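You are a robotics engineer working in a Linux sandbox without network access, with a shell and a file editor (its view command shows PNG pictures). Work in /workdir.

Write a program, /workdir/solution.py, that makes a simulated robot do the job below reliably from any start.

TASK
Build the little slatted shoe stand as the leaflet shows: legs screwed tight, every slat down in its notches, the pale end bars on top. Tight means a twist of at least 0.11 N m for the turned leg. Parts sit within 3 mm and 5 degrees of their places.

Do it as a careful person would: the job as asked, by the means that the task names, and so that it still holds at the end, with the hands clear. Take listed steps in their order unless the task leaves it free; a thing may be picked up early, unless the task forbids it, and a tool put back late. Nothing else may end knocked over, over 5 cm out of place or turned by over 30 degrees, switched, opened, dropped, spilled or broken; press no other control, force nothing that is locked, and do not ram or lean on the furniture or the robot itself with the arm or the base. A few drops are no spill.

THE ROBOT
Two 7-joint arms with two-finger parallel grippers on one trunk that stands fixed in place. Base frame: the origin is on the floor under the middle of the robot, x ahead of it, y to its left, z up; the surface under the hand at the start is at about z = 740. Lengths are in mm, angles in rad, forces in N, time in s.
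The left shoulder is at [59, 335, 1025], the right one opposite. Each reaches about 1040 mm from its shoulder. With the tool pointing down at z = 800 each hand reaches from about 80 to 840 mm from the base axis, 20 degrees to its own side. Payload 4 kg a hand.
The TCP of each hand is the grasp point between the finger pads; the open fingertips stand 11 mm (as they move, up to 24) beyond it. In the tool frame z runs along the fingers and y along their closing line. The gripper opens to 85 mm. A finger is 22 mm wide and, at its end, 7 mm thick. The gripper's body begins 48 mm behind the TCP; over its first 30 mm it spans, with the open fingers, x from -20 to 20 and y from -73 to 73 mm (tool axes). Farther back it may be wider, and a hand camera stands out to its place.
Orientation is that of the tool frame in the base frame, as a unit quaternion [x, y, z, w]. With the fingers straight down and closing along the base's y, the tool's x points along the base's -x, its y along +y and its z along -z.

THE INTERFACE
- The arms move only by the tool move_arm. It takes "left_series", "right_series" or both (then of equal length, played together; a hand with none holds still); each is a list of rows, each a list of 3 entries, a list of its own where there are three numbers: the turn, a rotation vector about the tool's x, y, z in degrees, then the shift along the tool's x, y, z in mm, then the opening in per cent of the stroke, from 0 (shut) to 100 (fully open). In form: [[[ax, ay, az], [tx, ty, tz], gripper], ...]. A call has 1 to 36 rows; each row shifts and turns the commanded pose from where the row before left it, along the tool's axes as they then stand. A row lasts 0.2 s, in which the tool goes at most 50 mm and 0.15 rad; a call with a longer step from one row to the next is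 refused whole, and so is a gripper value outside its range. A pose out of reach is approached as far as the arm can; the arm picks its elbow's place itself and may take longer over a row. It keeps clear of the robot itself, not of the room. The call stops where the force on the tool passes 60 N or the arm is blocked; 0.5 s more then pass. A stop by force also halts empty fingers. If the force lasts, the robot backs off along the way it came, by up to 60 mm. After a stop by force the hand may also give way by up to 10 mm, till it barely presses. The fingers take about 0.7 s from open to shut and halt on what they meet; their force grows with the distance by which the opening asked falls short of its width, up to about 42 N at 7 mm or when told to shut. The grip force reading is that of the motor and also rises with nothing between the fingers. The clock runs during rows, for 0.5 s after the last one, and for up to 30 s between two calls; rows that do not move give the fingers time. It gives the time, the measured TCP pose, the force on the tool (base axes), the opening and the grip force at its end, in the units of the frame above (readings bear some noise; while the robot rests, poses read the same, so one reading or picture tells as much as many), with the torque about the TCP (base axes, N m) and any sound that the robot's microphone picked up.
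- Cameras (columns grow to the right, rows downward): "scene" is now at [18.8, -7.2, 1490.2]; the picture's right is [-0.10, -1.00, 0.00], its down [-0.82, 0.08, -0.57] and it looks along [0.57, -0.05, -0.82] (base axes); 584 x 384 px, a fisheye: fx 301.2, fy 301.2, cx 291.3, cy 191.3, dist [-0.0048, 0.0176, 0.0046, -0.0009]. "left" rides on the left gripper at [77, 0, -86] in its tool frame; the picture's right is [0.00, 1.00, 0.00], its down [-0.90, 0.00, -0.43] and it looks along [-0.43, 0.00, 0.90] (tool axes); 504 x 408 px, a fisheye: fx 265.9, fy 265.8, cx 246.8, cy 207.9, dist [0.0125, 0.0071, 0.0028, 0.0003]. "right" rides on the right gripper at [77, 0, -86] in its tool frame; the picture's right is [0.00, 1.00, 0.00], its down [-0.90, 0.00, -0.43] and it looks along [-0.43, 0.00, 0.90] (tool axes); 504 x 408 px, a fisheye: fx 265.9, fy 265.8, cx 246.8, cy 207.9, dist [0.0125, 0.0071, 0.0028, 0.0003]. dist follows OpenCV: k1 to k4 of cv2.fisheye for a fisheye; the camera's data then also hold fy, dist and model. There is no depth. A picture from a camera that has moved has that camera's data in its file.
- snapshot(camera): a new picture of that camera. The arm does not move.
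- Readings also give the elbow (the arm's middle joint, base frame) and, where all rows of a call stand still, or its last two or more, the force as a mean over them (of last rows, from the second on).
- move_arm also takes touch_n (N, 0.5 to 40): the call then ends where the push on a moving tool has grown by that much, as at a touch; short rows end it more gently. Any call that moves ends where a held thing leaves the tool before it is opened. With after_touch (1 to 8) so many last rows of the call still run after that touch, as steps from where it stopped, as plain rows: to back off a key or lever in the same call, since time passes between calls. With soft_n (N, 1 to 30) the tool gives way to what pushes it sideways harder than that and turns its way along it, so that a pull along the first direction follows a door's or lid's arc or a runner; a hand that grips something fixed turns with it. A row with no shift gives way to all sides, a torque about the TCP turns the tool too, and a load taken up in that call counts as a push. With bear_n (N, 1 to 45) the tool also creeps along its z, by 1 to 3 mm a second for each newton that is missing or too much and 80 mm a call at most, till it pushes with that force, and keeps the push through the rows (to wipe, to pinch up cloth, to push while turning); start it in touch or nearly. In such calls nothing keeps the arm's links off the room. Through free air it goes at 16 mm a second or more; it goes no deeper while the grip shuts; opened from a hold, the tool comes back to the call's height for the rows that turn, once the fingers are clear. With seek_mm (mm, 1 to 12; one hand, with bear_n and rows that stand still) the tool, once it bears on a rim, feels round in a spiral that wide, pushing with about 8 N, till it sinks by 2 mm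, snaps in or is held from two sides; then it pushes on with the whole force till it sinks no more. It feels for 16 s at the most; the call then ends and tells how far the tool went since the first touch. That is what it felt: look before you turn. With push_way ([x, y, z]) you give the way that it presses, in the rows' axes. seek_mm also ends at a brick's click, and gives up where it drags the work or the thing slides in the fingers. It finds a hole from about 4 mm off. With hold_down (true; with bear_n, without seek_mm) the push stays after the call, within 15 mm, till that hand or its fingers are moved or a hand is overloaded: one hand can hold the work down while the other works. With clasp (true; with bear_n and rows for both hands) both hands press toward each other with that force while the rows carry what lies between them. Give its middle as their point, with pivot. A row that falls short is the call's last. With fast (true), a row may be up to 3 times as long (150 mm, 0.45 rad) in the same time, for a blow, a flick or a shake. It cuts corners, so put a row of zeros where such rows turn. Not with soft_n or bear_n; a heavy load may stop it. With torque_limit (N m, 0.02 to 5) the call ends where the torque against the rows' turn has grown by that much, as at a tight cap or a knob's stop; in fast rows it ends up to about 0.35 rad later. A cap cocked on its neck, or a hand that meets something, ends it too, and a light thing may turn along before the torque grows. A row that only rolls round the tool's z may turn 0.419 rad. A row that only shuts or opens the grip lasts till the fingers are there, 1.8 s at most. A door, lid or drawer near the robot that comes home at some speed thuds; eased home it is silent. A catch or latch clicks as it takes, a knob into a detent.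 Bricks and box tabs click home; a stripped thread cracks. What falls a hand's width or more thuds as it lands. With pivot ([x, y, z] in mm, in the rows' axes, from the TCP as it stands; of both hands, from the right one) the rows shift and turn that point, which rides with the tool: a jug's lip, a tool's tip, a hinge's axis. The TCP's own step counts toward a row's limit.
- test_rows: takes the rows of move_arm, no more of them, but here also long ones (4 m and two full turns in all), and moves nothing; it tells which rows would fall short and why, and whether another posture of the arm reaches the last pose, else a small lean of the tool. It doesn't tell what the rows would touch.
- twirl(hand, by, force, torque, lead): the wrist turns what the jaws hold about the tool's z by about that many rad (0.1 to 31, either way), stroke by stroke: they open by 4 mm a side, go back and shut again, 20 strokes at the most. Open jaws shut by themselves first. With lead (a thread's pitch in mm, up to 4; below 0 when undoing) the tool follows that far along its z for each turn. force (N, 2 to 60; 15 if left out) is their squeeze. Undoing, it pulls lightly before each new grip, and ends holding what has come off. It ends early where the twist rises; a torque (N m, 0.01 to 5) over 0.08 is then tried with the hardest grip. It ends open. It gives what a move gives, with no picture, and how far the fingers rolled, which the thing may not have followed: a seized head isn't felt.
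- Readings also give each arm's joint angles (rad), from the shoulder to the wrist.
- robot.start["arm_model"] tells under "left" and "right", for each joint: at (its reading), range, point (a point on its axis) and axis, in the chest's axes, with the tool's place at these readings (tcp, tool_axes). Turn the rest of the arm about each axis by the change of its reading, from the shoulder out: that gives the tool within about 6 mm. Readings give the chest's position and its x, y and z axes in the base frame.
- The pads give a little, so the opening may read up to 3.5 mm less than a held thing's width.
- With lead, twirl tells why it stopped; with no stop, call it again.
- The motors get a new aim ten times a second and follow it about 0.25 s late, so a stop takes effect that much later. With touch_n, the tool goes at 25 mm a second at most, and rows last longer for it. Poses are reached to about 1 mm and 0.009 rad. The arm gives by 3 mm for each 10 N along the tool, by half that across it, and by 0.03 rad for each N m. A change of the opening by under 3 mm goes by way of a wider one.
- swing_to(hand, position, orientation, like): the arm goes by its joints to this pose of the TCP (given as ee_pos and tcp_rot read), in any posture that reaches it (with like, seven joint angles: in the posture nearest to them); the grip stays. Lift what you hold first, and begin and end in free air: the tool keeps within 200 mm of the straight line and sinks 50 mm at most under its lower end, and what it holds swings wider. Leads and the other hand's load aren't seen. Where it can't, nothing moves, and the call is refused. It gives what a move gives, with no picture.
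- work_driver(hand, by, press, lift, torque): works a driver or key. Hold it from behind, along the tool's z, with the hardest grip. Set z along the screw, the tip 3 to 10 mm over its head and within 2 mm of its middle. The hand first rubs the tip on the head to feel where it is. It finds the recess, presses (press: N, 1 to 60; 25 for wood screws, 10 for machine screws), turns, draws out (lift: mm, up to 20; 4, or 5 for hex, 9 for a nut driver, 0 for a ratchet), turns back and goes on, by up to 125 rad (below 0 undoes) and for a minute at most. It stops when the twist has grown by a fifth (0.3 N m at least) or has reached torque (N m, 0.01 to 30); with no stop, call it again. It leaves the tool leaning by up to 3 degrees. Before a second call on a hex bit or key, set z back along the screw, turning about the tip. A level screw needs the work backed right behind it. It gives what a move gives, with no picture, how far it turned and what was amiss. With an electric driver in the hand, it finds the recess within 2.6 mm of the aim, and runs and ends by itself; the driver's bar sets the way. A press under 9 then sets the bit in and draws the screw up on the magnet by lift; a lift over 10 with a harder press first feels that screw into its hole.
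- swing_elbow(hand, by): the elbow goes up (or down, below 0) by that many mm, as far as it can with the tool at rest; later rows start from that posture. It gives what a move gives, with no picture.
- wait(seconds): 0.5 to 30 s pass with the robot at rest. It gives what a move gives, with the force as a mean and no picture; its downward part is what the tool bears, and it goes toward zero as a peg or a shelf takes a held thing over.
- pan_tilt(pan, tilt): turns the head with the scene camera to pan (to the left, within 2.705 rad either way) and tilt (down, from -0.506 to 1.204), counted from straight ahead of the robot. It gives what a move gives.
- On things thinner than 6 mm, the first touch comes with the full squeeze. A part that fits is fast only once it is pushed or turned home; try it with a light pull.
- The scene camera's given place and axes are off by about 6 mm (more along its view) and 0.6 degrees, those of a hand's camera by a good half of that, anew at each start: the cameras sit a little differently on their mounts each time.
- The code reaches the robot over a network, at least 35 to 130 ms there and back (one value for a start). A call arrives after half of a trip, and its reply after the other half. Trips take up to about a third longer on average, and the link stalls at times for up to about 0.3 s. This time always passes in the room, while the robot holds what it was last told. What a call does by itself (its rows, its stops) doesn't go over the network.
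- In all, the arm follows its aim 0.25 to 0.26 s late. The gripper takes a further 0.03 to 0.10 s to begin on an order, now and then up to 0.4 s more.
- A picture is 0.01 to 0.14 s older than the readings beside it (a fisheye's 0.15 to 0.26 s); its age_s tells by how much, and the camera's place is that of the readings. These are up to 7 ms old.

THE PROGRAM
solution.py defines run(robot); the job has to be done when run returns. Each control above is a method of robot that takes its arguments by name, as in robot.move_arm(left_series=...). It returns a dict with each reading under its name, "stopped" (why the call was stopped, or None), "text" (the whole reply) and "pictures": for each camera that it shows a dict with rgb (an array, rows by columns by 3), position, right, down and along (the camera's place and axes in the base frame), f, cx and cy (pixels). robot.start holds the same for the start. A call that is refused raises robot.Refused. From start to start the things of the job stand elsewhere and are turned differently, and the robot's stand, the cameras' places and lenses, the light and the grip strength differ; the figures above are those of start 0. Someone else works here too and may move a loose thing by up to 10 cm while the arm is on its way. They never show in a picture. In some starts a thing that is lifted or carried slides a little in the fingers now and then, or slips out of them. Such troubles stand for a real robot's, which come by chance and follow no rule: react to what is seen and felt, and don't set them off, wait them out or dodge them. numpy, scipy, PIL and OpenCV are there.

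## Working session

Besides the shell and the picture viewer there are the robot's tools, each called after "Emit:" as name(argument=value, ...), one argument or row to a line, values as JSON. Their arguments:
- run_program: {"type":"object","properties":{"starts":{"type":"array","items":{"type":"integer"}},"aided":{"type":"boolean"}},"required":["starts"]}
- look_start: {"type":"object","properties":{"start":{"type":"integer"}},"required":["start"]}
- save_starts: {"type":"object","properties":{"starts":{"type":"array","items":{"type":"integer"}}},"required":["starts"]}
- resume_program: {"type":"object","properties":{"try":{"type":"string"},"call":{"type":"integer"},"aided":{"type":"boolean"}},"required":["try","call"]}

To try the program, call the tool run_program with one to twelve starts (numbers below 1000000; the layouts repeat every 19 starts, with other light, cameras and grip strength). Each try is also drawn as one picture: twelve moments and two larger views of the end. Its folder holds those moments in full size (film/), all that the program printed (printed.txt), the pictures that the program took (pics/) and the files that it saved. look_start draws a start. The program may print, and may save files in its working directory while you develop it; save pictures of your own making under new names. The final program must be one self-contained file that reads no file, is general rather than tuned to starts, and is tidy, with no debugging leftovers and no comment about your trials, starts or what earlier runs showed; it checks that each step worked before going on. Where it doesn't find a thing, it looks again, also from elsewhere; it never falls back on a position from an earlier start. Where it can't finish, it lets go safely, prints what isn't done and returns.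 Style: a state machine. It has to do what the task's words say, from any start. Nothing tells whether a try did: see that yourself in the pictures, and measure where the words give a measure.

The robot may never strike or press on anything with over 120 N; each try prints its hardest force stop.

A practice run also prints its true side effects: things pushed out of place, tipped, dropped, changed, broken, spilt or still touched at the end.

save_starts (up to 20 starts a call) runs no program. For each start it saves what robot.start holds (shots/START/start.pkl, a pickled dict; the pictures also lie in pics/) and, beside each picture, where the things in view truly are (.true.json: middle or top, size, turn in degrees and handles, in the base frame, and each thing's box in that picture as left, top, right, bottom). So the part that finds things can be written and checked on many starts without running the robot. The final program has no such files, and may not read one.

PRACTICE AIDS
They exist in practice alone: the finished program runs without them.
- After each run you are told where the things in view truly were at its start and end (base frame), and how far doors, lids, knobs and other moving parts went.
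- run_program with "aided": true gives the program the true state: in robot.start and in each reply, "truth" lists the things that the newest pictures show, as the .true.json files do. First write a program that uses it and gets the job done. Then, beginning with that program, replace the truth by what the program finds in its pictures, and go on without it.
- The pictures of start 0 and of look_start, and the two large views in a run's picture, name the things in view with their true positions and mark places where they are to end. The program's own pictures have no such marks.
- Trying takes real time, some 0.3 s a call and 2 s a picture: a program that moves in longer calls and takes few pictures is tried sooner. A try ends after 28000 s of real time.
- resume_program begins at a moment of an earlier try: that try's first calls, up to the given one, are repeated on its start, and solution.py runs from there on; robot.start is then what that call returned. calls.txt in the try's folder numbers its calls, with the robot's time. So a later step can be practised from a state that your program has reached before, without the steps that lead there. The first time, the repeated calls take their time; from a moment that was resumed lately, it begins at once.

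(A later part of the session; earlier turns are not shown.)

```bash
cd /workdir && cat src/f_builder.py
```

```text
# ---------------------------------------------------------------------------------- state machine

class State(Enum):
    CALIBRATE = auto()      # find the frame, calibrate the hand cameras on it and find the parts
    CHOOSE = auto()         # pick the next part, its place, the hand and the grasp
    MAKE_ROOM = auto()      # draw the frame nearer if a stud is out of reach
    LOOK = auto()           # measure the part once more from just above it
    GRASP = auto()
    MEASURE = auto()        # find how the part lies in the fingers
    INSERT = auto()         # carry the part to its place and lower it until it is in
    SCREW = auto()
    VERIFY = auto()         # let go and see that the part sits
    SET_DOWN = auto()       # put the part on a free spot, to take it anew
    RECOVER = auto()        # after a mishap: empty the hand
    SURVEY = auto()         # look over the whole table again
    INSPECT = auto()        # look over the finished stand
    FINISH = auto()


# Viewpoints of the left hand, mirrored for the right one: x and y from the frame's middle, z, yaw, lean, roll.
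TABLE_VIEWS = [(-170, 400, 1000, 200), (10, 480, 1000, 180), (-130, 330, 1000, 90), (60, 300, 1000, 90),
               (15, 170, 1000, 0), (-150, 170, 1000, 0)]
FURTHER_VIEWS = [(-200, 150, 1000, 180), (-60, 520, 1000, 250), (100, 380, 1000, 135), (-200, 450, 1000, 60),
                 (60, 400, 1000, 30), (-250, 60, 1000, 20)]
FRAME_VIEWS = [(-70, 60, 945, 0, -30), (-20, 110, 965, 0, 0, 30), (0, 20, 860, 0), (-20, 40, 945, 90),
               (-40, 40, 945, 180)]
STAND_VIEWS = [(-10, 90, 1000, 0), (-140, 90, 975, 0, -30)]

SWING_HEIGHT = 1100.0       # of the tool, for a change of posture
TIGHTENING_TORQUE = 0.2     # N m
THREAD_PITCH = 1.25
FRAME_LEEWAY = 38.0         # how far the frame may be drawn from where it stood
MOST_MISHAPS = 8
MOST_TRIES = 4              # to get a part into its place, before it is measured again
MOST_MEASUREMENTS = 4       # of a part in the fingers, before it is taken anew


class Builder:
    def __init__(self, robot):
        self.link = Link(robot)
        self.arms = [Arm(self.link, "right"), Arm(self.link, "left")]
        self.scene = self.planner = self.plan = self.active = None
        self.first_frame = self.lifted = self.aim = None
        self.mishaps = self.idle_surveys = self.pulls = self.measurements = 0

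    def run(self):
        handlers = {State.CALIBRATE: self.calibrate, State.CHOOSE: self.choose, State.MAKE_ROOM: self.make_room,
                    State.LOOK: self.look, State.GRASP: self.grasp, State.MEASURE: self.measure, State.INSERT: self.insert,
                    State.SCREW: self.screw, State.VERIFY: self.verify, State.SET_DOWN: self.set_down,
                    State.RECOVER: self.recover, State.SURVEY: self.survey, State.INSPECT: self.inspect}
        state = State.CALIBRATE
        while state is not State.FINISH:
            try:
                state = handlers[state]()
            except Mishap as mishap:
                self.say(f"{state.name.lower()}: {mishap.args[0]}")
                self.mishaps += 1
                state = State.RECOVER if self.mishaps <= MOST_MISHAPS else State.FINISH
        self.finish()

    def say(self, text):
        print(f"[{self.link.readings['time']:6.0f} s] {text}")

    # Moving and looking

    def go(self, arm, goal, floor=0.0):
        if self.active not in (None, arm):
            self.park(self.active)
        self.active = arm
        if arm.overturned():
            arm.move(shifted(arm.aim, z=max(SWING_HEIGHT - arm.aim[2, 3], 0)))
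            arm.swing(parking_pose(arm))
        arm.move(*self.planner.route(arm, goal, floor), wary=floor < TALLEST and not self.scene.all_found(arm.held))

    def park(self, arm):
        arm.opening = STROKE
        arm.move(*self.planner.route(arm, parking_pose(arm), TALLEST))
        self.active = None

    def tour(self, arm, stops):
        x, y = self.scene.frame.middle[:2]
        views, arm.opening = [], STROKE
        for dx, dy, z, yaw, lean, roll in ((*stop, 0, 0)[:6] for stop in stops):
            goal = pointing(x + dx, y + arm.side * dy, z, arm.side * yaw, lean, -arm.side * roll)
            self.go(arm, arm.within_reach(goal), TALLEST)
            views.append(arm.view())
        return views

    def arms_in_turn(self):
        return sorted(self.arms, key=lambda arm: arm is not self.active)

    def let_go(self, arm):
        """Opens a little, draws the fingers off the part and rises to where the camera sees it."""
        arm.held = None
        arm.grip(arm.width + RELEASE)
        sideways = arm.aim[:3, 1]
        clear = shifted(arm.aim, *(24 * unit(np.array([0, 0, 1.0]) - sideways[2] * sideways)))
        arm.play(arm.between(arm.aim, clear, 8.0, 0.1))
        arm.opening = STROKE
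        arm.move(arm.within_reach(shifted(clear, z=LOOK_HEIGHT - 24)))

    # States

    def calibrate(self):
        for arm in self.arms:
            arm.opening = STROKE
            high = shifted(arm.aim, z=max(1050 - arm.aim[2, 3], 0))
            arm.move(high, *arm.between(high, parking_pose(arm), 40.0, 0.135))
        frame = self.spot_frame()
        self.scene = Scene(frame, shifted(frame, 10, 0, MAT_Z - frame[2, 3]))
        self.planner = Planner(self.scene, self.arms)
        views = [view for arm in self.arms for view in self.tour(arm, TABLE_VIEWS + FRAME_VIEWS)]
        near = [view for view in views if norm(view.eye[:2] - frame[:2, 3]) < 330]
        frame, mounts = calibrate(near, frame, ())
        for view in views:
            view.set_mount(mounts[view.camera])
        checks = [fit([view], FRAME, frame, slack(0.1, 0.01), passes=FINE[-1:]) for view in near]
        if np.mean([check.good(0.55) for check in checks]) < 0.8:
            self.scene = None
            raise Mishap("the views of the frame don't agree")
        self.link.mounts, self.first_frame = mounts, frame
        self.scene = Scene(frame, find_mat(views, frame[:3, 3]).pose)
        self.planner = Planner(self.scene, self.arms)
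        self.find_parts(views)
        return State.CHOOSE

    def spot_frame(self):
        chart = Chart((250, -500), (950, 500), 3.0)
        for pan, tilt in ((0, 0.95), (0, 0.75), (0.4, 0.95), (-0.4, 0.95)):
            self.link.call("pan_tilt", pan=pan, tilt=tilt)
            view = self.link.view("scene")
            image = chart.hull([view], [view.clear], "red", MAT_Z + FRAME_HEIGHT)
            for x, y, yaw in chart.matches(image, FRAME_TEMPLATE, 0.5, 3):
                guess = pose(x, y, MAT_Z + FRAME_HEIGHT, yaw)
                found = fit([view], FRAME, guess, slack((20, 20, 0.01), (0.01, 0.01, 5)), passes=COARSE[1:4])
                if found.good(0.35):
                    return found.pose
        raise Mishap("the frame isn't seen")

    def find_parts(self, views):
        scene = self.scene
        scene.find_parts(views)
        if not scene.all_found():
            scene.find_parts(views + [view for arm in self.arms_in_turn() for view in self.tour(arm, FURTHER_VIEWS)])
        self.say("loose: " + ", ".join(f"{sum(each.shape is shape for each in scene.loose)} x {shape.name}" for shape in PARTS))

    def choose(self):
        scene, planner = self.scene, self.planner
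        places = scene.open_places()
        if not places:
            return State.INSPECT
        shape = places[0].shape
        if shape is LEG:
            if self.pulls < 2 and not scene.built(LEG) and self.frame_shift().any():
                return State.MAKE_ROOM
            places = [place for place in places if place.pose[1, 3] < 0] or places      # the far studs come first
        parts = [thing for thing in scene.loose if thing.shape is shape]
        for part in filter(scene.on_stud, parts):
            parts, places = [part], [scene.on_stud(part)]
        goals = [(scene.target(place), place) for place in places]
        later = [thing for thing in scene.loose if thing.shape is not shape] if shape in (LEG, RAIL) else []
        self.plan = planner.plan_clearing(later, self.active) or planner.next_move(parts, goals, self.active)
        if self.plan:
            return State.LOOK
        self.say(f"no {shape.name} can be brought to its place")
        self.idle_surveys += 1
        return State.SURVEY if self.idle_surveys <= 2 else State.FINISH

    def frame_shift(self):
        return self.planner.frame_shift(FRAME_LEEWAY - norm((self.scene.frame.pose - self.first_frame)[:2, 3]))

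    def make_room(self):
        scene, shift = self.scene, self.frame_shift()
        self.pulls += 1
        grasps = [pose(x, 0, -13, yaw) @ DOWN @ pose(z=-24) for x in (-STUD_X, STUD_X) for yaw in (-np.pi / 2, np.pi / 2)]
        options = [(arm.strain(shifted(scene.frame.pose @ grasp, z=LOOK_HEIGHT)), arm, grasp)
                   for arm in self.arms for grasp in grasps if self.planner.gap(scene.frame.pose @ grasp, 38, scene.frame) > 2]
        cost, arm, grasp = min(options, key=lambda option: option[0], default=(np.inf, None, None))
        if cost == np.inf:
            return State.CHOOSE
        self.say(f"drawing the frame by {shift} mm")
        self.go(arm, shifted(scene.frame.pose @ grasp, z=LOOK_HEIGHT))
        if not scene.locate_stand([arm.view()]):
            raise Mishap("the frame isn't where it was")
        self.close_on(arm, scene.frame.pose @ grasp, 38, 24)
        before = arm.tool
        blocked = arm.feel(shifted(arm.aim, *shift), 20)
        scene.frame.pose = shifted(scene.frame.pose, *(arm.tool - before)[:2, 3])
        arm.grip(34)
        arm.move(shifted(arm.aim, z=30), step=10.0)
        arm.opening = STROKE
        arm.move(shifted(arm.aim, z=LOOK_HEIGHT - 30))
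        if blocked or not scene.locate_stand([arm.view()]):
            raise Mishap("the frame did not follow")
        return State.CHOOSE

    def look(self):
        scene, arm, part = self.scene, self.plan.arm, self.plan.part
        arm.opening = STROKE
        self.go(arm, shifted(part.pose @ self.plan.grasp, z=LOOK_HEIGHT))
        view, before = arm.view(), part.pose
        if not scene.refresh(view, part):
            part.failures += 1
            raise Mishap(f"the {part.shape.name} isn't where it was")
        change = to_twist(inverse(before) @ part.pose)
        return State.GRASP if norm(change[:3]) < 4 and norm(change[3:]) < deg(6) else State.CHOOSE

    def close_on(self, arm, tool, opening, width):
        """Lowers the open fingers round a thing and shuts them on it."""
        sideways = tool[:3, 1]
        up = unit(np.array([0, 0, 1.0]) - sideways[2] * sideways)
        arm.opening = opening
        arm.move(shifted(tool, *(45 * up)), step=10.0)
        arm.play(arm.between(arm.aim, shifted(tool, *(26 * up)), 4.0, 0.1))
        touched = arm.feel(tool, 6.0, 3.0)
        if touched and (arm.tool - tool)[:3, 3] @ up > 2.5:
            arm.move(shifted(tool, z=LOOK_HEIGHT))
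            raise Mishap("the fingers met something on the way down")
        arm.sharpen_aim()
        arm.grip(0)
        if not width - 4 < arm.width < width + 3:
            found = arm.width
            arm.grip(opening)
            arm.move(shifted(tool, z=LOOK_HEIGHT))
            raise Mishap(f"the fingers shut at {found:.0f} mm, not at {width:.0f} mm")

    def grasp(self):
        plan, arm, part = self.plan, self.plan.arm, self.plan.part
        part.failures += 1
        self.close_on(arm, part.pose @ plan.grasp, plan.opening, grip_width(part))
        part.failures -= 1
        arm.held = Thing(part.shape, clamped(part.shape, inverse(arm.tool) @ part.pose))
        self.scene.loose.remove(part)
        if self.scene.on_stud(part):
            plan.place = self.scene.on_stud(part)
            return State.SCREW
        arm.move(shifted(arm.aim, z=4), shifted(arm.aim, z=30), step=12.0)
        self.lifted, self.measurements, self.aim = arm.aim, 0, plan.place and Aim(plan.place.play)
        return State.MEASURE

    def measure(self):
        arm = self.plan.arm
        if self.measurements:
            self.go(arm, self.lifted)
        self.measurements += 1
        view = arm.view()
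        found = Grip(view, arm.held).measure()
        if not found.good(0.5):
            raise Mishap(f"the {arm.held.shape.name} isn't seen in the {arm.name} hand")
        arm.held.pose = clamped(arm.held.shape, inverse(view.tool) @ found.pose)
        return State.INSERT if self.plan.place else State.SET_DOWN

    def tool_at(self, target):
        """The tool's pose that brings the held part to this pose, turned as planned."""
        plan, held = self.plan, self.plan.arm.held
        if held.shape is LEG:
            tool = turned(target, plan.turn) @ plan.grasp
            if plan.place:      # the tool stays upright, to turn about the stud
                return shifted(tool, *(target - tool @ held.pose)[:3, 3])
            upright = target @ inverse(held.pose)
            return turned_about(upright, target, yaw_of(tool @ inverse(upright)))
        return turned(target, plan.turn) @ inverse(held.pose)

    def insert(self):
        scene, arm, place = self.scene, self.plan.arm, self.plan.place
        self.go(arm, shifted(self.tool_at(scene.target(place)), z=place.depth + HOVER))
        for _ in range(MOST_TRIES):
            view = arm.view()
            if self.measurements < MOST_MEASUREMENTS and not Grip(view, arm.held).as_before():
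                return State.MEASURE
            part = Thing(place.shape, view.tool @ arm.held.pose)
            if not scene.locate_stand([view], [part]):
                raise Mishap("the stand isn't where it was")
            scene.locate_rails([view], [part])
            seat = self.tool_at(scene.target(place))
            if not self.fit_to_insert(seat):
                raise Mishap(f"the {place.shape.name} has slid too far in the fingers")
            goal = shifted(seat, *self.aim.best())
            if self.lower(arm, place, goal):
                return State.SCREW if place.shape is LEG else State.VERIFY
            self.aim.missed_at((arm.tool - seat)[:2, 3])
            arm.move(shifted(arm.aim, z=goal[2, 3] + place.depth + HOVER - arm.aim[2, 3]), step=5.0)
        if self.measurements < MOST_MEASUREMENTS:
            return State.MEASURE
        self.plan.part.failures += 1
        raise Mishap(f"{place.name} doesn't go in")

    def lower(self, arm, place, goal):
        """Lowers the part gently, presses it home once it has entered, and tells whether it is down."""
        def height():
            return (arm.tool - goal)[2, 3]

        arm.move(shifted(goal, z=place.depth + HOVER), step=5.0)
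        arm.play(arm.between(arm.aim, shifted(goal, z=place.depth + 3), 1.0, 0.1))
        arm.sharpen_aim()
        arm.feel(shifted(goal, z=-5), 3.0 if place.shape is SLAT else 5.0, 1.5 if place.shape is SLAT else 2.0)
        if place.shape is LEG:
            return -2.0 < height() < place.depth - 4
        for force in (10.0,) if place.shape is SLAT else (10.0, 15.0):
            if 1.3 < height() < place.depth - 1.6:
                arm.feel(shifted(goal, z=-6), force, 1.5)
        return -2.5 < height() < 1.3

    def fit_to_insert(self, seat):
        arm, place = self.plan.arm, self.plan.place
        foot = arm.held.pose[:3, 3]
        if place.shape is LEG and (tilt_of(seat @ arm.held.pose) > deg(2) or norm(foot[:2]) > 4.5 or foot[2] > 131):
            return False
        return arm.stretch(shifted(seat, z=place.depth + HOVER)) < FULL_REACH and self.planner.gap(seat, arm.width) > 0

    def screw(self):
        arm, rolled = self.plan.arm, 0.0
        arm.held = None
        while rolled < 45:
            reply = self.link.call("twirl", hand=arm.name, by=25, force=20, torque=TIGHTENING_TORQUE, lead=THREAD_PITCH)
            arm.take_bearings()
            arm.opening = arm.width
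            rolled += max(abs(reply["fingers rolled"]), 5.0)
            if reply["stopped"] and "torque asked for" in reply["stopped"]:
                return State.VERIFY
        self.let_go(arm)
        raise Mishap(f"{self.plan.place.name} doesn't come tight")

    def verify(self):
        scene, arm, place = self.scene, self.plan.arm, self.plan.place
        self.let_go(arm)
        views = [arm.view()]
        scene.locate_stand(views, [Thing(place.shape, scene.target(place))])
        found = scene.locate_built(views, place, SEATED[place.shape is LEG])
        if found.good(0.55) and scene.seat(place, found.pose):
            self.say(f"{place.name} is in")
            self.idle_surveys = 0
            return State.CHOOSE
        if found.good(0.55):
            scene.loose.append(Thing(place.shape, tidied(place.shape, found.pose)))
        raise Mishap(f"{place.name} doesn't sit in its place")

    def set_down(self):
        scene, plan, arm = self.scene, self.plan, self.plan.arm
        tool = self.tool_at(plan.target)
        scene.blocked.append(plan.target[:3, 3])        # until it has proved free
        self.go(arm, shifted(tool, z=HOVER))
        arm.feel(shifted(tool, z=-6), 3.0, 1.5)
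        if (arm.tool - tool)[2, 3] > 5:
            arm.move(shifted(tool, z=30))
            raise Mishap("the spot isn't free")
        scene.blocked.pop()
        part = Thing(arm.held.shape, arm.tool @ arm.held.pose, plan.part.failures)
        self.let_go(arm)
        self.say(f"a {part.shape.name} is set down to be taken anew")
        if not scene.settle(arm.view(), part):
            raise Mishap(f"the {part.shape.name} did not stay where it was put")
        return State.CHOOSE

    def recover(self):
        if self.scene is None:
            return State.CALIBRATE
        for arm in self.arms:
            if arm.held:
                self.plan = self.planner.plan_put_away(arm)
                if self.plan is None:
                    return State.FINISH
                return State.SET_DOWN
        return State.SURVEY

    def survey(self):
        views = [view for arm in self.arms_in_turn() for view in self.tour(arm, TABLE_VIEWS)]
        self.check_stand(views)
        self.find_parts(views)
        return State.CHOOSE

    def check_stand(self, views):
        """Measures the stand; parts that are no longer in their places count as missing."""
        scene = self.scene
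        views = sorted(views, key=lambda view: norm(view.eye - scene.frame.middle))[:4]
        if not (scene.locate_stand(views) or scene.search_stand(views)):
            raise Mishap("the stand isn't found")
        for place in scene.places:
            if place.seated is not None and not scene.still_seated(views, place):
                self.say(f"{place.name} is not in its place")
                place.seated = None
        scene.claim_places(views)

    def inspect(self):
        self.check_stand([view for arm in self.arms_in_turn() for view in self.tour(arm, STAND_VIEWS)])
        return State.SURVEY if self.scene.open_places() else State.FINISH

    def finish(self):
        for arm in self.arms_in_turn() if self.scene else ():
            try:
                if arm.held:
                    arm.feel(shifted(arm.aim, z=MAT_Z - arm.aim[2, 3]), 3.0, 4.0)
                    self.let_go(arm)
                self.park(arm)
            except Mishap as mishap:
                self.say(f"finish: {mishap.args[0]}")
        undone = [place.name for place in self.scene.places if place.seated is None] if self.scene else ["everything"]
        self.say("not done: " + ", ".join(undone) if undone else "the shoe stand is built")


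def clamped(shape, T):
    """A part's pose in the tool frame once the fingers have squared and centred it."""
    if shape is LEG:
        return T @ pose(yaw=np.arctan2(-T[1, 0], T[1, 1]))
    nearest = np.abs(T[1, :3]).argmax()
    axis = T[:3, nearest] * np.sign(T[1, nearest])
    T = from_twist(np.r_[0, 0, 0, np.cross(axis, (0, 1, 0))]) @ T
    return shifted(T, y=-T[1, 3])


class Aim:
    """Where a place may truly be, counted from where it is seen; each miss rules out a patch."""

    STEP = 0.2

    def __init__(self, play):
        self.play = play
        self.grid = np.stack(np.meshgrid(*2 * [np.arange(-20, 21) * self.STEP]), -1)
        distance = norm(self.grid, axis=-1)
        self.belief = np.exp(-0.5 * (distance / 0.5) ** 2) + 0.03 * np.exp(-0.5 * (distance / 1.5) ** 2)

    def best(self):
        chance = cv2.GaussianBlur(self.belief, (0, 0), 0.7 * self.play / self.STEP, borderType=cv2.BORDER_CONSTANT)
        return self.grid[np.unravel_index(chance.argmax(), chance.shape)]

    def missed_at(self, offset):
        self.belief *= 0.05 + ramp(np.abs(self.grid - offset).max(-1), self.play - 0.4, self.play + 0.3)


def parking_pose(arm):
    return pointing(450, arm.side * 600, 1070, arm.side * 150)


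def turned_about(T, centre, yaw):
    return turned(centre, yaw) @ inverse(centre) @ T


PARTS = (SLAT, LEG, RAIL, BAR)


def run(robot):
    Builder(robot).run()
```

```bash
cd /workdir && cat src/d_arm.py src/e_planner.py
```

```text
# ------------------------------------------------------------------------------------------- arms

STROKE = 85.0
WRIST_LENGTH = 309.5        # from the wrist's centre to the TCP
FULL_REACH = 730.0          # from the shoulder to the wrist's centre
EASY_REACH = 712.0
DOWN = pose(pitch=np.pi)
MAT_AREA = np.stack(np.meshgrid(np.arange(280, 800, 12.0), np.arange(-450, 450, 12.0), [MAT_Z]), -1).reshape(-1, 3)


class Mishap(Exception):
    """A step did not go as planned."""


class Dropped(Mishap):
    """The part left the fingers."""


def pointing(x, y, z, yaw, lean=0.0, roll=0.0):
    """A tool pose from angles in degrees; at yaw 0 it points down with its camera toward the robot."""
    return pose(x, y, z, deg(yaw)) @ DOWN @ pose(pitch=deg(lean), roll=deg(roll))


class Link:
    """The robot with its latest readings."""

    def __init__(self, robot):
        self.robot, self.readings = robot, dict(robot.start)
        self.mounts = {}

    def call(self, name, **arguments):
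        try:
            reply = getattr(self.robot, name)(**arguments)
        except self.robot.Refused as refusal:
            raise Mishap(f"{name} was refused: {refusal}")
        self.readings.update(reply)
        return reply

    def view(self, camera, tool=None, width=None):
        picture = self.call("snapshot", camera=camera)["pictures"][camera]
        return View(picture, camera, self.mounts.get(camera, np.eye(4)), MAT_AREA, tool, width)


class Arm:
    """One arm: its readings, the pose that it was last told (aim) and the part in its fingers."""

    def __init__(self, link, name):
        self.link, self.name = link, name
        self.side = 1 if name == "left" else -1
        shoulder = link.readings["arm_model"][name]["point"][1]
        self.shoulder = link.readings["chest position"] + np.array(shoulder) @ link.readings["chest axes"]
        self.opening = STROKE
        self.held = None        # a Thing whose pose is counted from the tool
        self.take_bearings()

    def read(self, name):
        return np.array(self.link.readings[f"{self.name}_{name}"], float)

    @property
    def width(self):
        return float(self.read("width"))

    @property
    def tool(self):
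        result = pose(*self.read("ee_pos"))
        result[:3, :3] = Rotation.from_quat(self.read("tcp_rot")).as_matrix()
        return result

    def view(self):
        return self.link.view(self.name, self.tool, self.width)

    def take_bearings(self):
        """After a move that the robot ended itself, the aim is known only as well as the tool follows it."""
        self.aim, self.doubt = self.tool, 3.0

    def sharpen_aim(self):
        """At the end of a slow move the tool scatters round the true aim, so each such reading refines it."""
        gain = self.doubt / (self.doubt + 1)
        self.aim = self.aim @ from_twist(gain * to_twist(inverse(self.aim) @ self.tool))
        self.doubt = (1 - gain) * self.doubt + 0.05

    # Reach

    def stretch(self, tools):
        return norm(tools[..., :3, 3] - WRIST_LENGTH * tools[..., :3, 2] - self.shoulder, axis=-1)

    def bearing(self, tools):
        """About which way the forearm points, seen from above."""
        way = tools[..., :3, 3] - WRIST_LENGTH * tools[..., :3, 2] - self.shoulder
        return np.arctan2(way[..., 1], way[..., 0]) - self.side * deg(10)

    def roll_joint(self, tools):
        """About where the last joint stands at these poses; beyond its stop the elbow has to swing out."""
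        yaw = np.arctan2(-tools[..., 1, 0] - tools[..., 0, 1], tools[..., 1, 1] - tools[..., 0, 0])
        return (self.side * (self.bearing(tools) - yaw) + deg(340)) % (2 * np.pi) - deg(160)

    def strain(self, tools):
        """How awkward these poses are for the arm; infinite where it can't take them."""
        stretch, joint = self.stretch(tools), np.degrees(self.roll_joint(tools))
        tilt = np.degrees(np.arccos(np.clip(-tools[..., 2, 2], -1, 1)))
        cost = np.maximum(stretch - 680, 0) / 12 + np.maximum(np.abs(joint) - 150, 0) / 10 + tilt / 12
        possible = (stretch < EASY_REACH + 8) & (stretch > 265) & (tilt < 62) & (joint > -150) & (joint < 190)
        possible &= self.side * tools[..., 1, 3] > -280
        return np.where(possible, cost, np.inf)

    def overturned(self):
        """Whether the upper arm has swung over the shoulder, where its joints soon come to their ends."""
        first, second, third = self.read("joint angles")[:3]
        return second < 0 or max(abs(first), abs(third)) > 2.0

    def within_reach(self, tool):
        """The pose, drawn toward the shoulder if it lies too far out."""
        inward = unit(self.shoulder[:2] - tool[:2, 3])
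        while self.stretch(tool) > EASY_REACH:
            tool = shifted(tool, *(4 * inward))
        return tool

    # Motion

    def between(self, start, goal, step, turn):
        """Poses from the start to the goal that turn the way which the last joint allows."""
        def split(tool, joint):
            x, y, z, w = Rotation.from_matrix((tool @ DOWN)[:3, :3]).as_quat()
            expected = self.bearing(tool) + self.side * (np.pi - joint)
            yaw = expected + (2 * np.arctan2(z, w) - expected + np.pi) % (2 * np.pi) - np.pi
            return np.r_[tool[:3, 3], yaw, to_twist(pose(yaw=-yaw) @ tool @ DOWN)[3:]]

        first, last = split(start, self.read("joint angles")[6]), split(goal, self.roll_joint(goal))
        change = last - first
        if norm(to_twist(inverse(start) @ goal)[3:]) < 0.2 and norm(change[:3]) < 120:
            change[3] = (change[3] + np.pi) % (2 * np.pi) - np.pi
        count = int(np.ceil(max(norm(change[:3]) / step, (abs(change[3]) + norm(change[4:])) / turn, 1)))
        return [pose(*at[:4]) @ from_twist(np.r_[0, 0, 0, at[4:]]) @ DOWN
                for at in first + np.linspace(0, 1, count + 1)[1:, None] * change]

    def rows(self, start, poses):
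        twists = [to_twist(inverse(a) @ b) for a, b in zip([start, *poses], poses)]
        return [[np.degrees(each[3:]).tolist(), each[:3].tolist(), 100 * self.opening / STROKE] for each in twists]

    def play(self, poses, **options):
        """Runs through the poses, a row for each; tells whether a touch ended that early."""
        for first in range(0, len(poses), 36):
            start, batch = self.aim, poses[first:first + 36]
            reply = self.link.call("move_arm", **{f"{self.name}_series": self.rows(start, batch)}, **options)
            stopped = reply["stopped"] or ("out of reach" in reply["text"] and "out of reach")
            touched = bool(stopped) and "as much as was asked" in stopped
            self.aim = batch[-1]
            if touched:
                way = unit(batch[-1][:3, 3] - start[:3, 3])
                self.aim = shifted(self.aim, *(way * ((self.tool - self.aim)[:3, 3] @ way)))
            elif stopped:
                self.take_bearings()
            self.check_hold()
            if touched:
                return True
            if stopped:
                raise Mishap(f"the {self.name} arm: {stopped}")
        return False

    def check_hold(self):
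        if self.held and self.width < 5:
            lost, self.held = Thing(self.held.shape, self.tool @ self.held.pose), None
            raise Dropped(f"the {lost.shape.name} slipped out of the {self.name} hand", lost)

    def move(self, *goals, step=40.0, wary=False):
        """Goes straight from goal to goal and eases into the last; if wary, it is slow and stops at a touch."""
        poses = [self.aim]
        for goal in goals:
            if np.abs(goal - poses[-1]).max() > 1e-6:
                change = to_twist(inverse(poses[-1]) @ goal)
                count = int(np.ceil(max(norm(change[:3]) / step, norm(change[3:]) / 0.14)))
                poses += [poses[-1] @ from_twist(change * (i + 1) / count) for i in range(count)]
        if len(poses) > 1:
            back = to_twist(inverse(poses[-1]) @ poses[-2])
            poses[-1:] = [poses[-1] @ from_twist(back * share) for share in (0.45, 0.15, 0.04, 0.0)]
        if self.play(poses[1:] or poses, **({"touch_n": 8.0} if wary else {})):
            self.move(shifted(self.aim, z=40))
            raise Mishap(f"the {self.name} hand met something on its way")

    def swing(self, goal):
        """Goes to the goal by the joints, into the plain posture with the elbow up."""
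        plain = [-self.side * self.bearing(goal), 0.4, 0.0, 1.4, 0.0, 1.3, self.roll_joint(goal)]
        self.link.call("swing_to", hand=self.name, position=goal[:3, 3].tolist(), like=[float(q) for q in plain],
                       orientation=Rotation.from_matrix(goal[:3, :3]).as_quat().tolist())
        self.take_bearings()
        self.check_hold()

    def feel(self, goal, force, step=2.0):
        """Goes slowly to the goal; tells whether it touched something on the way."""
        return self.play(self.between(self.aim, goal, step, 0.02), touch_n=force)

    def grip(self, opening):
        self.opening = min(opening, STROKE)
        self.play([self.aim])


# --------------------------------------------------------------------------------------- planning

LOOK_HEIGHT = 70.0      # of the tool over a grasp, for the last look at the part
HOVER = 9.0             # of a part over the rim of its place
RELEASE = 5.0           # by which the fingers open to let go
TALLEST = MAT_Z + LEG_LENGTH
FOOTPRINT = np.array([box(-168, 168, -78, 78, -50, 50)])    # of the frame


def grasps_of(thing):
    """Tool poses on a part, counted from the part, with a cost for each."""
    shape, result = thing.shape, []
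    if shape is LEG:
        lying = tilt_of(thing.pose) > deg(20)
        for yaw, lean in itertools.product(range(0, 360, 180 if lying else 30), (0, 15, -15, 30, -30, 45, -45, 55, -55)):
            tip = pose(0, 0, LEG_SHOULDER - 10, deg(yaw)) @ DOWN @ pose(pitch=deg(lean))
            result.append((tip @ pose(z=-14 if abs(lean) < 40 else -19), abs(lean) / 15))
    else:
        turn = pose(roll=np.pi / 2 * quarter_turns(thing))
        half = np.abs(turn[:3, :3].T @ shape.half)
        spread = 22.0 if shape is RAIL else 12.0
        for yaw, lean, offset, rise in itertools.product((0, 180), range(-30, 31, 10), range(-3, 4), (0, 2.5, 5, 9, 13)):
            tip = 3.0 + rise + 11 * np.sin(deg(abs(lean))) - half[2] + (4 if shape is RAIL else 0)
            if tip < half[2] - 3:
                tool = turn @ pose(offset * spread, 0, tip, deg(yaw)) @ DOWN @ pose(pitch=deg(lean)) @ pose(z=-24)
                sees_end_face = shape is SLAT and abs(apply(tool, CAMERA)[0]) > half[0]
                result.append((tool, abs(lean) / 12 + abs(offset) ** 1.3 * 0.7 + rise / 1.5 + 1.5 * sees_end_face))
    return np.array([tool for tool, _ in result]), np.array([cost for _, cost in result])


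def quarter_turns(thing):
    """How many quarter turns about its length a part is from lying the right way up."""
    return 0 if thing.shape is LEG else int(np.round(np.arctan2(-thing.pose[2, 1], thing.pose[2, 2]) / (np.pi / 2)))


def grip_width(thing):
    return 2 * thing.shape.half[2 if quarter_turns(thing) % 2 else 1]


@dataclass
class Plan:
    arm: Arm
    part: Thing
    grasp: np.ndarray       # the tool's pose, counted from the part
    opening: float
    target: np.ndarray      # the part's pose at its place or at a free spot
    turn: float             # about the vertical, to the one of its like poses that the part takes there
    place: Place            # None at a free spot


class Planner:
    """Chooses parts, hands and grasps, and finds ways over the table."""

    def __init__(self, scene, arms):
        self.scene, self.arms = scene, arms
        self.known = {}     # openings found for grasps, while the scene stays the same

    def gap(self, tool, width, but=None):
        """The least room that the hand has at this pose."""
        skin = apply(tool, hand_skin(round(width)))
        skin = skin[skin[:, 2] < MAT_Z + 10]
        room = (skin[:, 2] - self.scene.ground(skin)).min(initial=10.0) + 1.0
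        if room < 0:
            return room
        points = self.scene.cloud(but, apply(tool, (0, 0, -90)), 210)
        points = apply(inverse(tool), points[points[:, 2] > tool[2, 3] - 50])
        distances = box_distance(points[(np.abs(points[:, :2]) < (115, 83)).all(1)], hand_boxes(width))
        distances[:, 4:] -= 3.0     # all but the fingers' ends keep further off
        return min(room, distances.min(initial=np.inf))

    def opening(self, tool, width, but, spares=(22, 14, 9, 6)):
        """The widest opening that leaves room round the fingers, and its cost."""
        for rank, spare in enumerate(spares):
            if self.gap(tool, width + spare, but) > min(spare / 3, 3.0) and self.gap(tool, width, but) > 2.0:
                return width + spare, 0.7 * rank
        return None, np.inf

    def plan(self, parts, goals, active=None):
        """The cheapest way to bring one of the parts to one of the goals, each a pose and its place or None."""
        options, limit = [], np.inf
        for part, arm in itertools.product(parts, self.arms):
            grasps, costs = grasps_of(part)
            picks = part.pose @ grasps
            variety = np.random.default_rng(part.failures).uniform(1, 3, len(costs))
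            costs = costs + arm.strain(picks) + (arm is not active) + part.failures * variety
            costs[arm.stretch(shifted(picks, z=LOOK_HEIGHT)) > FULL_REACH - 4] = np.inf
            for (target, place), turn in itertools.product(goals, part.shape.turns):
                puts = shifted(turned(target, turn) @ grasps, z=HOVER + (place.depth if place else 0))
                total = (costs + arm.strain(puts) + np.abs(arm.roll_joint(puts) - arm.roll_joint(picks)) / 2
                         + norm(part.middle[:2] - target[:2, 3]) / 150)
                if place and part.shape is LEG:     # it is screwed on with the tool on its axis
                    total[grasps[:, 2, 2] > -0.999] = np.inf
                options += [(total[i], part, arm, i, grasps[i], target, turn, place) for i in np.flatnonzero(total < limit)]
        best, known = None, self.known
        for cost, part, arm, index, grasp, target, turn, place in sorted(options, key=lambda option: option[0]):
            if cost >= limit:
                break
            width = grip_width(part)
            if (part, index) not in known:
                known[part, index] = self.opening(part.pose @ grasp, width, part)
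            opening, extra = known[part, index]
            if cost + extra < limit and self.opening(turned(target, turn) @ grasp, width, part, (RELEASE,))[0]:
                best, limit = Plan(arm, part, grasp, opening, target, turn, place), cost + extra
        return best

    def free_spots(self, part, near):
        """Poses on the mat with room all round for this part, the nearest to a place first."""
        scene, chart = self.scene, self.scene.chart(5.0)
        taken = scene.heights(chart, scene.things(part), 30.0) > 0
        spots = []
        yaws = {LEG: (0,), RAIL: (0, 90, 180, 270)}.get(part.shape, (90, 0))
        for x, y, yaw in itertools.product(range(-420, 421, 30), range(-240, 261, 25), yaws):
            spot = scene.laid(part.shape, scene.mat.pose @ pose(x, y, 0, deg(yaw)), np.inf)
            points = apply(spot, part.shape.skin[::3])
            if any(norm(spot[:2, 3] - point[:2]) < 70 for point in scene.blocked):
                continue
            if not taken[chart.cells(points)].any() and scene.ground(points, -8.0).min() == MAT_Z:
                spots.append(spot)
        return sorted(spots, key=lambda spot: norm(spot[:2, 3] - near[:2]))

    def tipped(self, part, spot):
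        """The pose at a spot from which a part that lies on its side falls a quarter turn toward upright."""
        turns = quarter_turns(part)
        half = part.shape.half[[2, 1] if turns % 2 else [1, 2]]
        roll = -turns * np.pi / 2 + np.sign(turns) * (np.arctan2(*half) + deg(12))
        return self.scene.laid(part.shape, spot @ pose(roll=roll), np.inf)

    def next_move(self, parts, goals, active):
        self.known = {}
        upright = [part for part in parts if not quarter_turns(part)]
        return self.plan(upright, goals, active) or self.plan_relay(parts, goals, active)

    def plan_relay(self, parts, goals, active):
        """Moves a part to a free spot from which it can be brought to one of the goals."""
        middle = np.mean([target[:3, 3] for target, _ in goals], axis=0)
        for part in sorted(parts, key=lambda each: norm(each.middle - middle) + 200 * each.failures):
            near = part.middle if quarter_turns(part) else np.array([middle[0] - 170, middle[1] / 2])
            for spot in self.free_spots(part, near)[:120:3]:
                found = self.plan([part], [(self.tipped(part, spot) if quarter_turns(part) else spot, None)], active)
                if found and (quarter_turns(part) or self.plan([Thing(part.shape, spot)], goals)):
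                    return found
        return None

    def can_take(self, part):
        """Whether some hand has ample room to grasp the part."""
        grasps, costs = grasps_of(part)
        picks = part.pose @ grasps
        costs = costs + np.min([arm.strain(picks) for arm in self.arms], axis=0)
        return any(self.gap(picks[i], grip_width(part) + 30) > 4 for i in np.argsort(costs)[:25] if costs[i] < np.inf)

    def plan_clearing(self, parts, active):
        """Moves away one of the parts that lie so near the stand that it would come to stand in the hand's way."""
        scene, ahead = self.scene, Planner(self.scene.finished(), self.arms)
        self.known = {}
        for part in parts:
            skin = apply(inverse(scene.frame.pose) @ part.pose, part.shape.skin)
            if box_distance(skin, FOOTPRINT).min() < 100 and not quarter_turns(part) and not ahead.can_take(part):
                spots = (spot for spot in self.free_spots(part, part.middle) if ahead.can_take(Thing(part.shape, spot)))
                found = self.plan([part], [(spot, None) for spot in itertools.islice(spots, 8)], active)
                if found:
                    return found
        return None

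    def plan_put_away(self, arm):
        """Finds a free spot for the part that the hand holds, however it holds it."""
        part, grasp = Thing(arm.held.shape, arm.tool @ arm.held.pose), inverse(arm.held.pose)
        for spot in self.free_spots(part, part.middle):
            for turn in sorted(part.shape.turns, key=lambda each: arm.strain(shifted(turned(spot, each) @ grasp, z=HOVER))):
                tool = turned(spot, turn) @ grasp
                if arm.strain(shifted(tool, z=HOVER)) < np.inf and self.gap(tool, arm.width + RELEASE) > 0:
                    return Plan(arm, part, grasp, arm.width + RELEASE, spot, turn, None)
        return None

    def frame_shift(self, leeway):
        """The least shift of the frame that brings all studs within easy reach, as far as there is room."""
        scene = self.scene
        tools = np.array([scene.frame.pose @ pose(x, y, BLOCK_TOP + LEG_SHOULDER + 25) @ DOWN for x, y in STUDS])
        points = np.vstack([apply(thing.pose, thing.shape.skin) for thing in (scene.leaflet, *scene.loose)])
        points = points[box_distance(apply(inverse(scene.frame.pose), points), FOOTPRINT)[:, 0] < leeway + 10]

        def gap(shift):
            local = apply(inverse(shifted(scene.frame.pose, *shift)), points)
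            return box_distance(local, FOOTPRINT).min(initial=np.inf)

        def cost(shift):
            worst = np.min([arm.stretch(shifted(tools, *shift)) for arm in self.arms], axis=0).max()
            return max(worst - (EASY_REACH - 4), 0) + 0.01 * norm(shift)

        least = min(gap((0, 0)), 8.0)
        shifts = [shift for shift in itertools.product(range(-40, 1, 4), range(-40, 41, 4))
                  if norm(shift) <= leeway and min(gap(shift), gap(np.array(shift) / 2)) >= least]
        return np.array(min(shifts, key=cost), float)

    def route(self, arm, goal, floor=0.0):
        """Poses that lift the hand and its part over all things and bring it straight down to the goal."""
        scene, chart = self.scene, self.scene.chart(5.0)
        points = hand_skin(round(max(arm.width, arm.opening)))
        if arm.held:
            points = np.vstack([points, apply(arm.held.pose, arm.held.shape.skin)])
        legs = [thing for thing in scene.loose if thing.shape is LEG]
        straight = [arm.aim, *arm.between(arm.aim, goal, 35.0, 0.135)]
        bow = np.sin(np.linspace(0, np.pi, len(straight)))[:, None] * unit(arm.shoulder[:2] - goal[:2, 3])
        for round_legs, margin, over in ((110, 25, 20), (40, 20, 15), (10, 8, 8)):
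            heights = np.maximum(scene.heights(chart, scene.things(), margin), scene.heights(chart, legs, round_legs))
            heights = np.maximum(heights, max(floor, MAT_Z))
            for detour in (0, 80, 160):
                poses = np.array([shifted(tool, *(detour * way)) for tool, way in zip(straight, bow)])
                clouds = [apply(tool, points) for tool in poses]
                z = poses[:, 2, 3] + [max((heights[chart.cells(each)] + over - each[:, 2]).max(), 0) for each in clouds]
                z = np.max([z, np.r_[z[1:], z[-1]], np.r_[z[0], z[:-1]]], axis=0)
                poses[:, 2, 3] = np.minimum(np.maximum.accumulate(z), np.maximum.accumulate(z[::-1])[::-1])
                if arm.stretch(poses).max() < max(FULL_REACH - 3, arm.stretch(arm.aim) + 1):
                    return [*poses, goal]
        raise Mishap(f"the {arm.name} arm has no free way to its goal")
```

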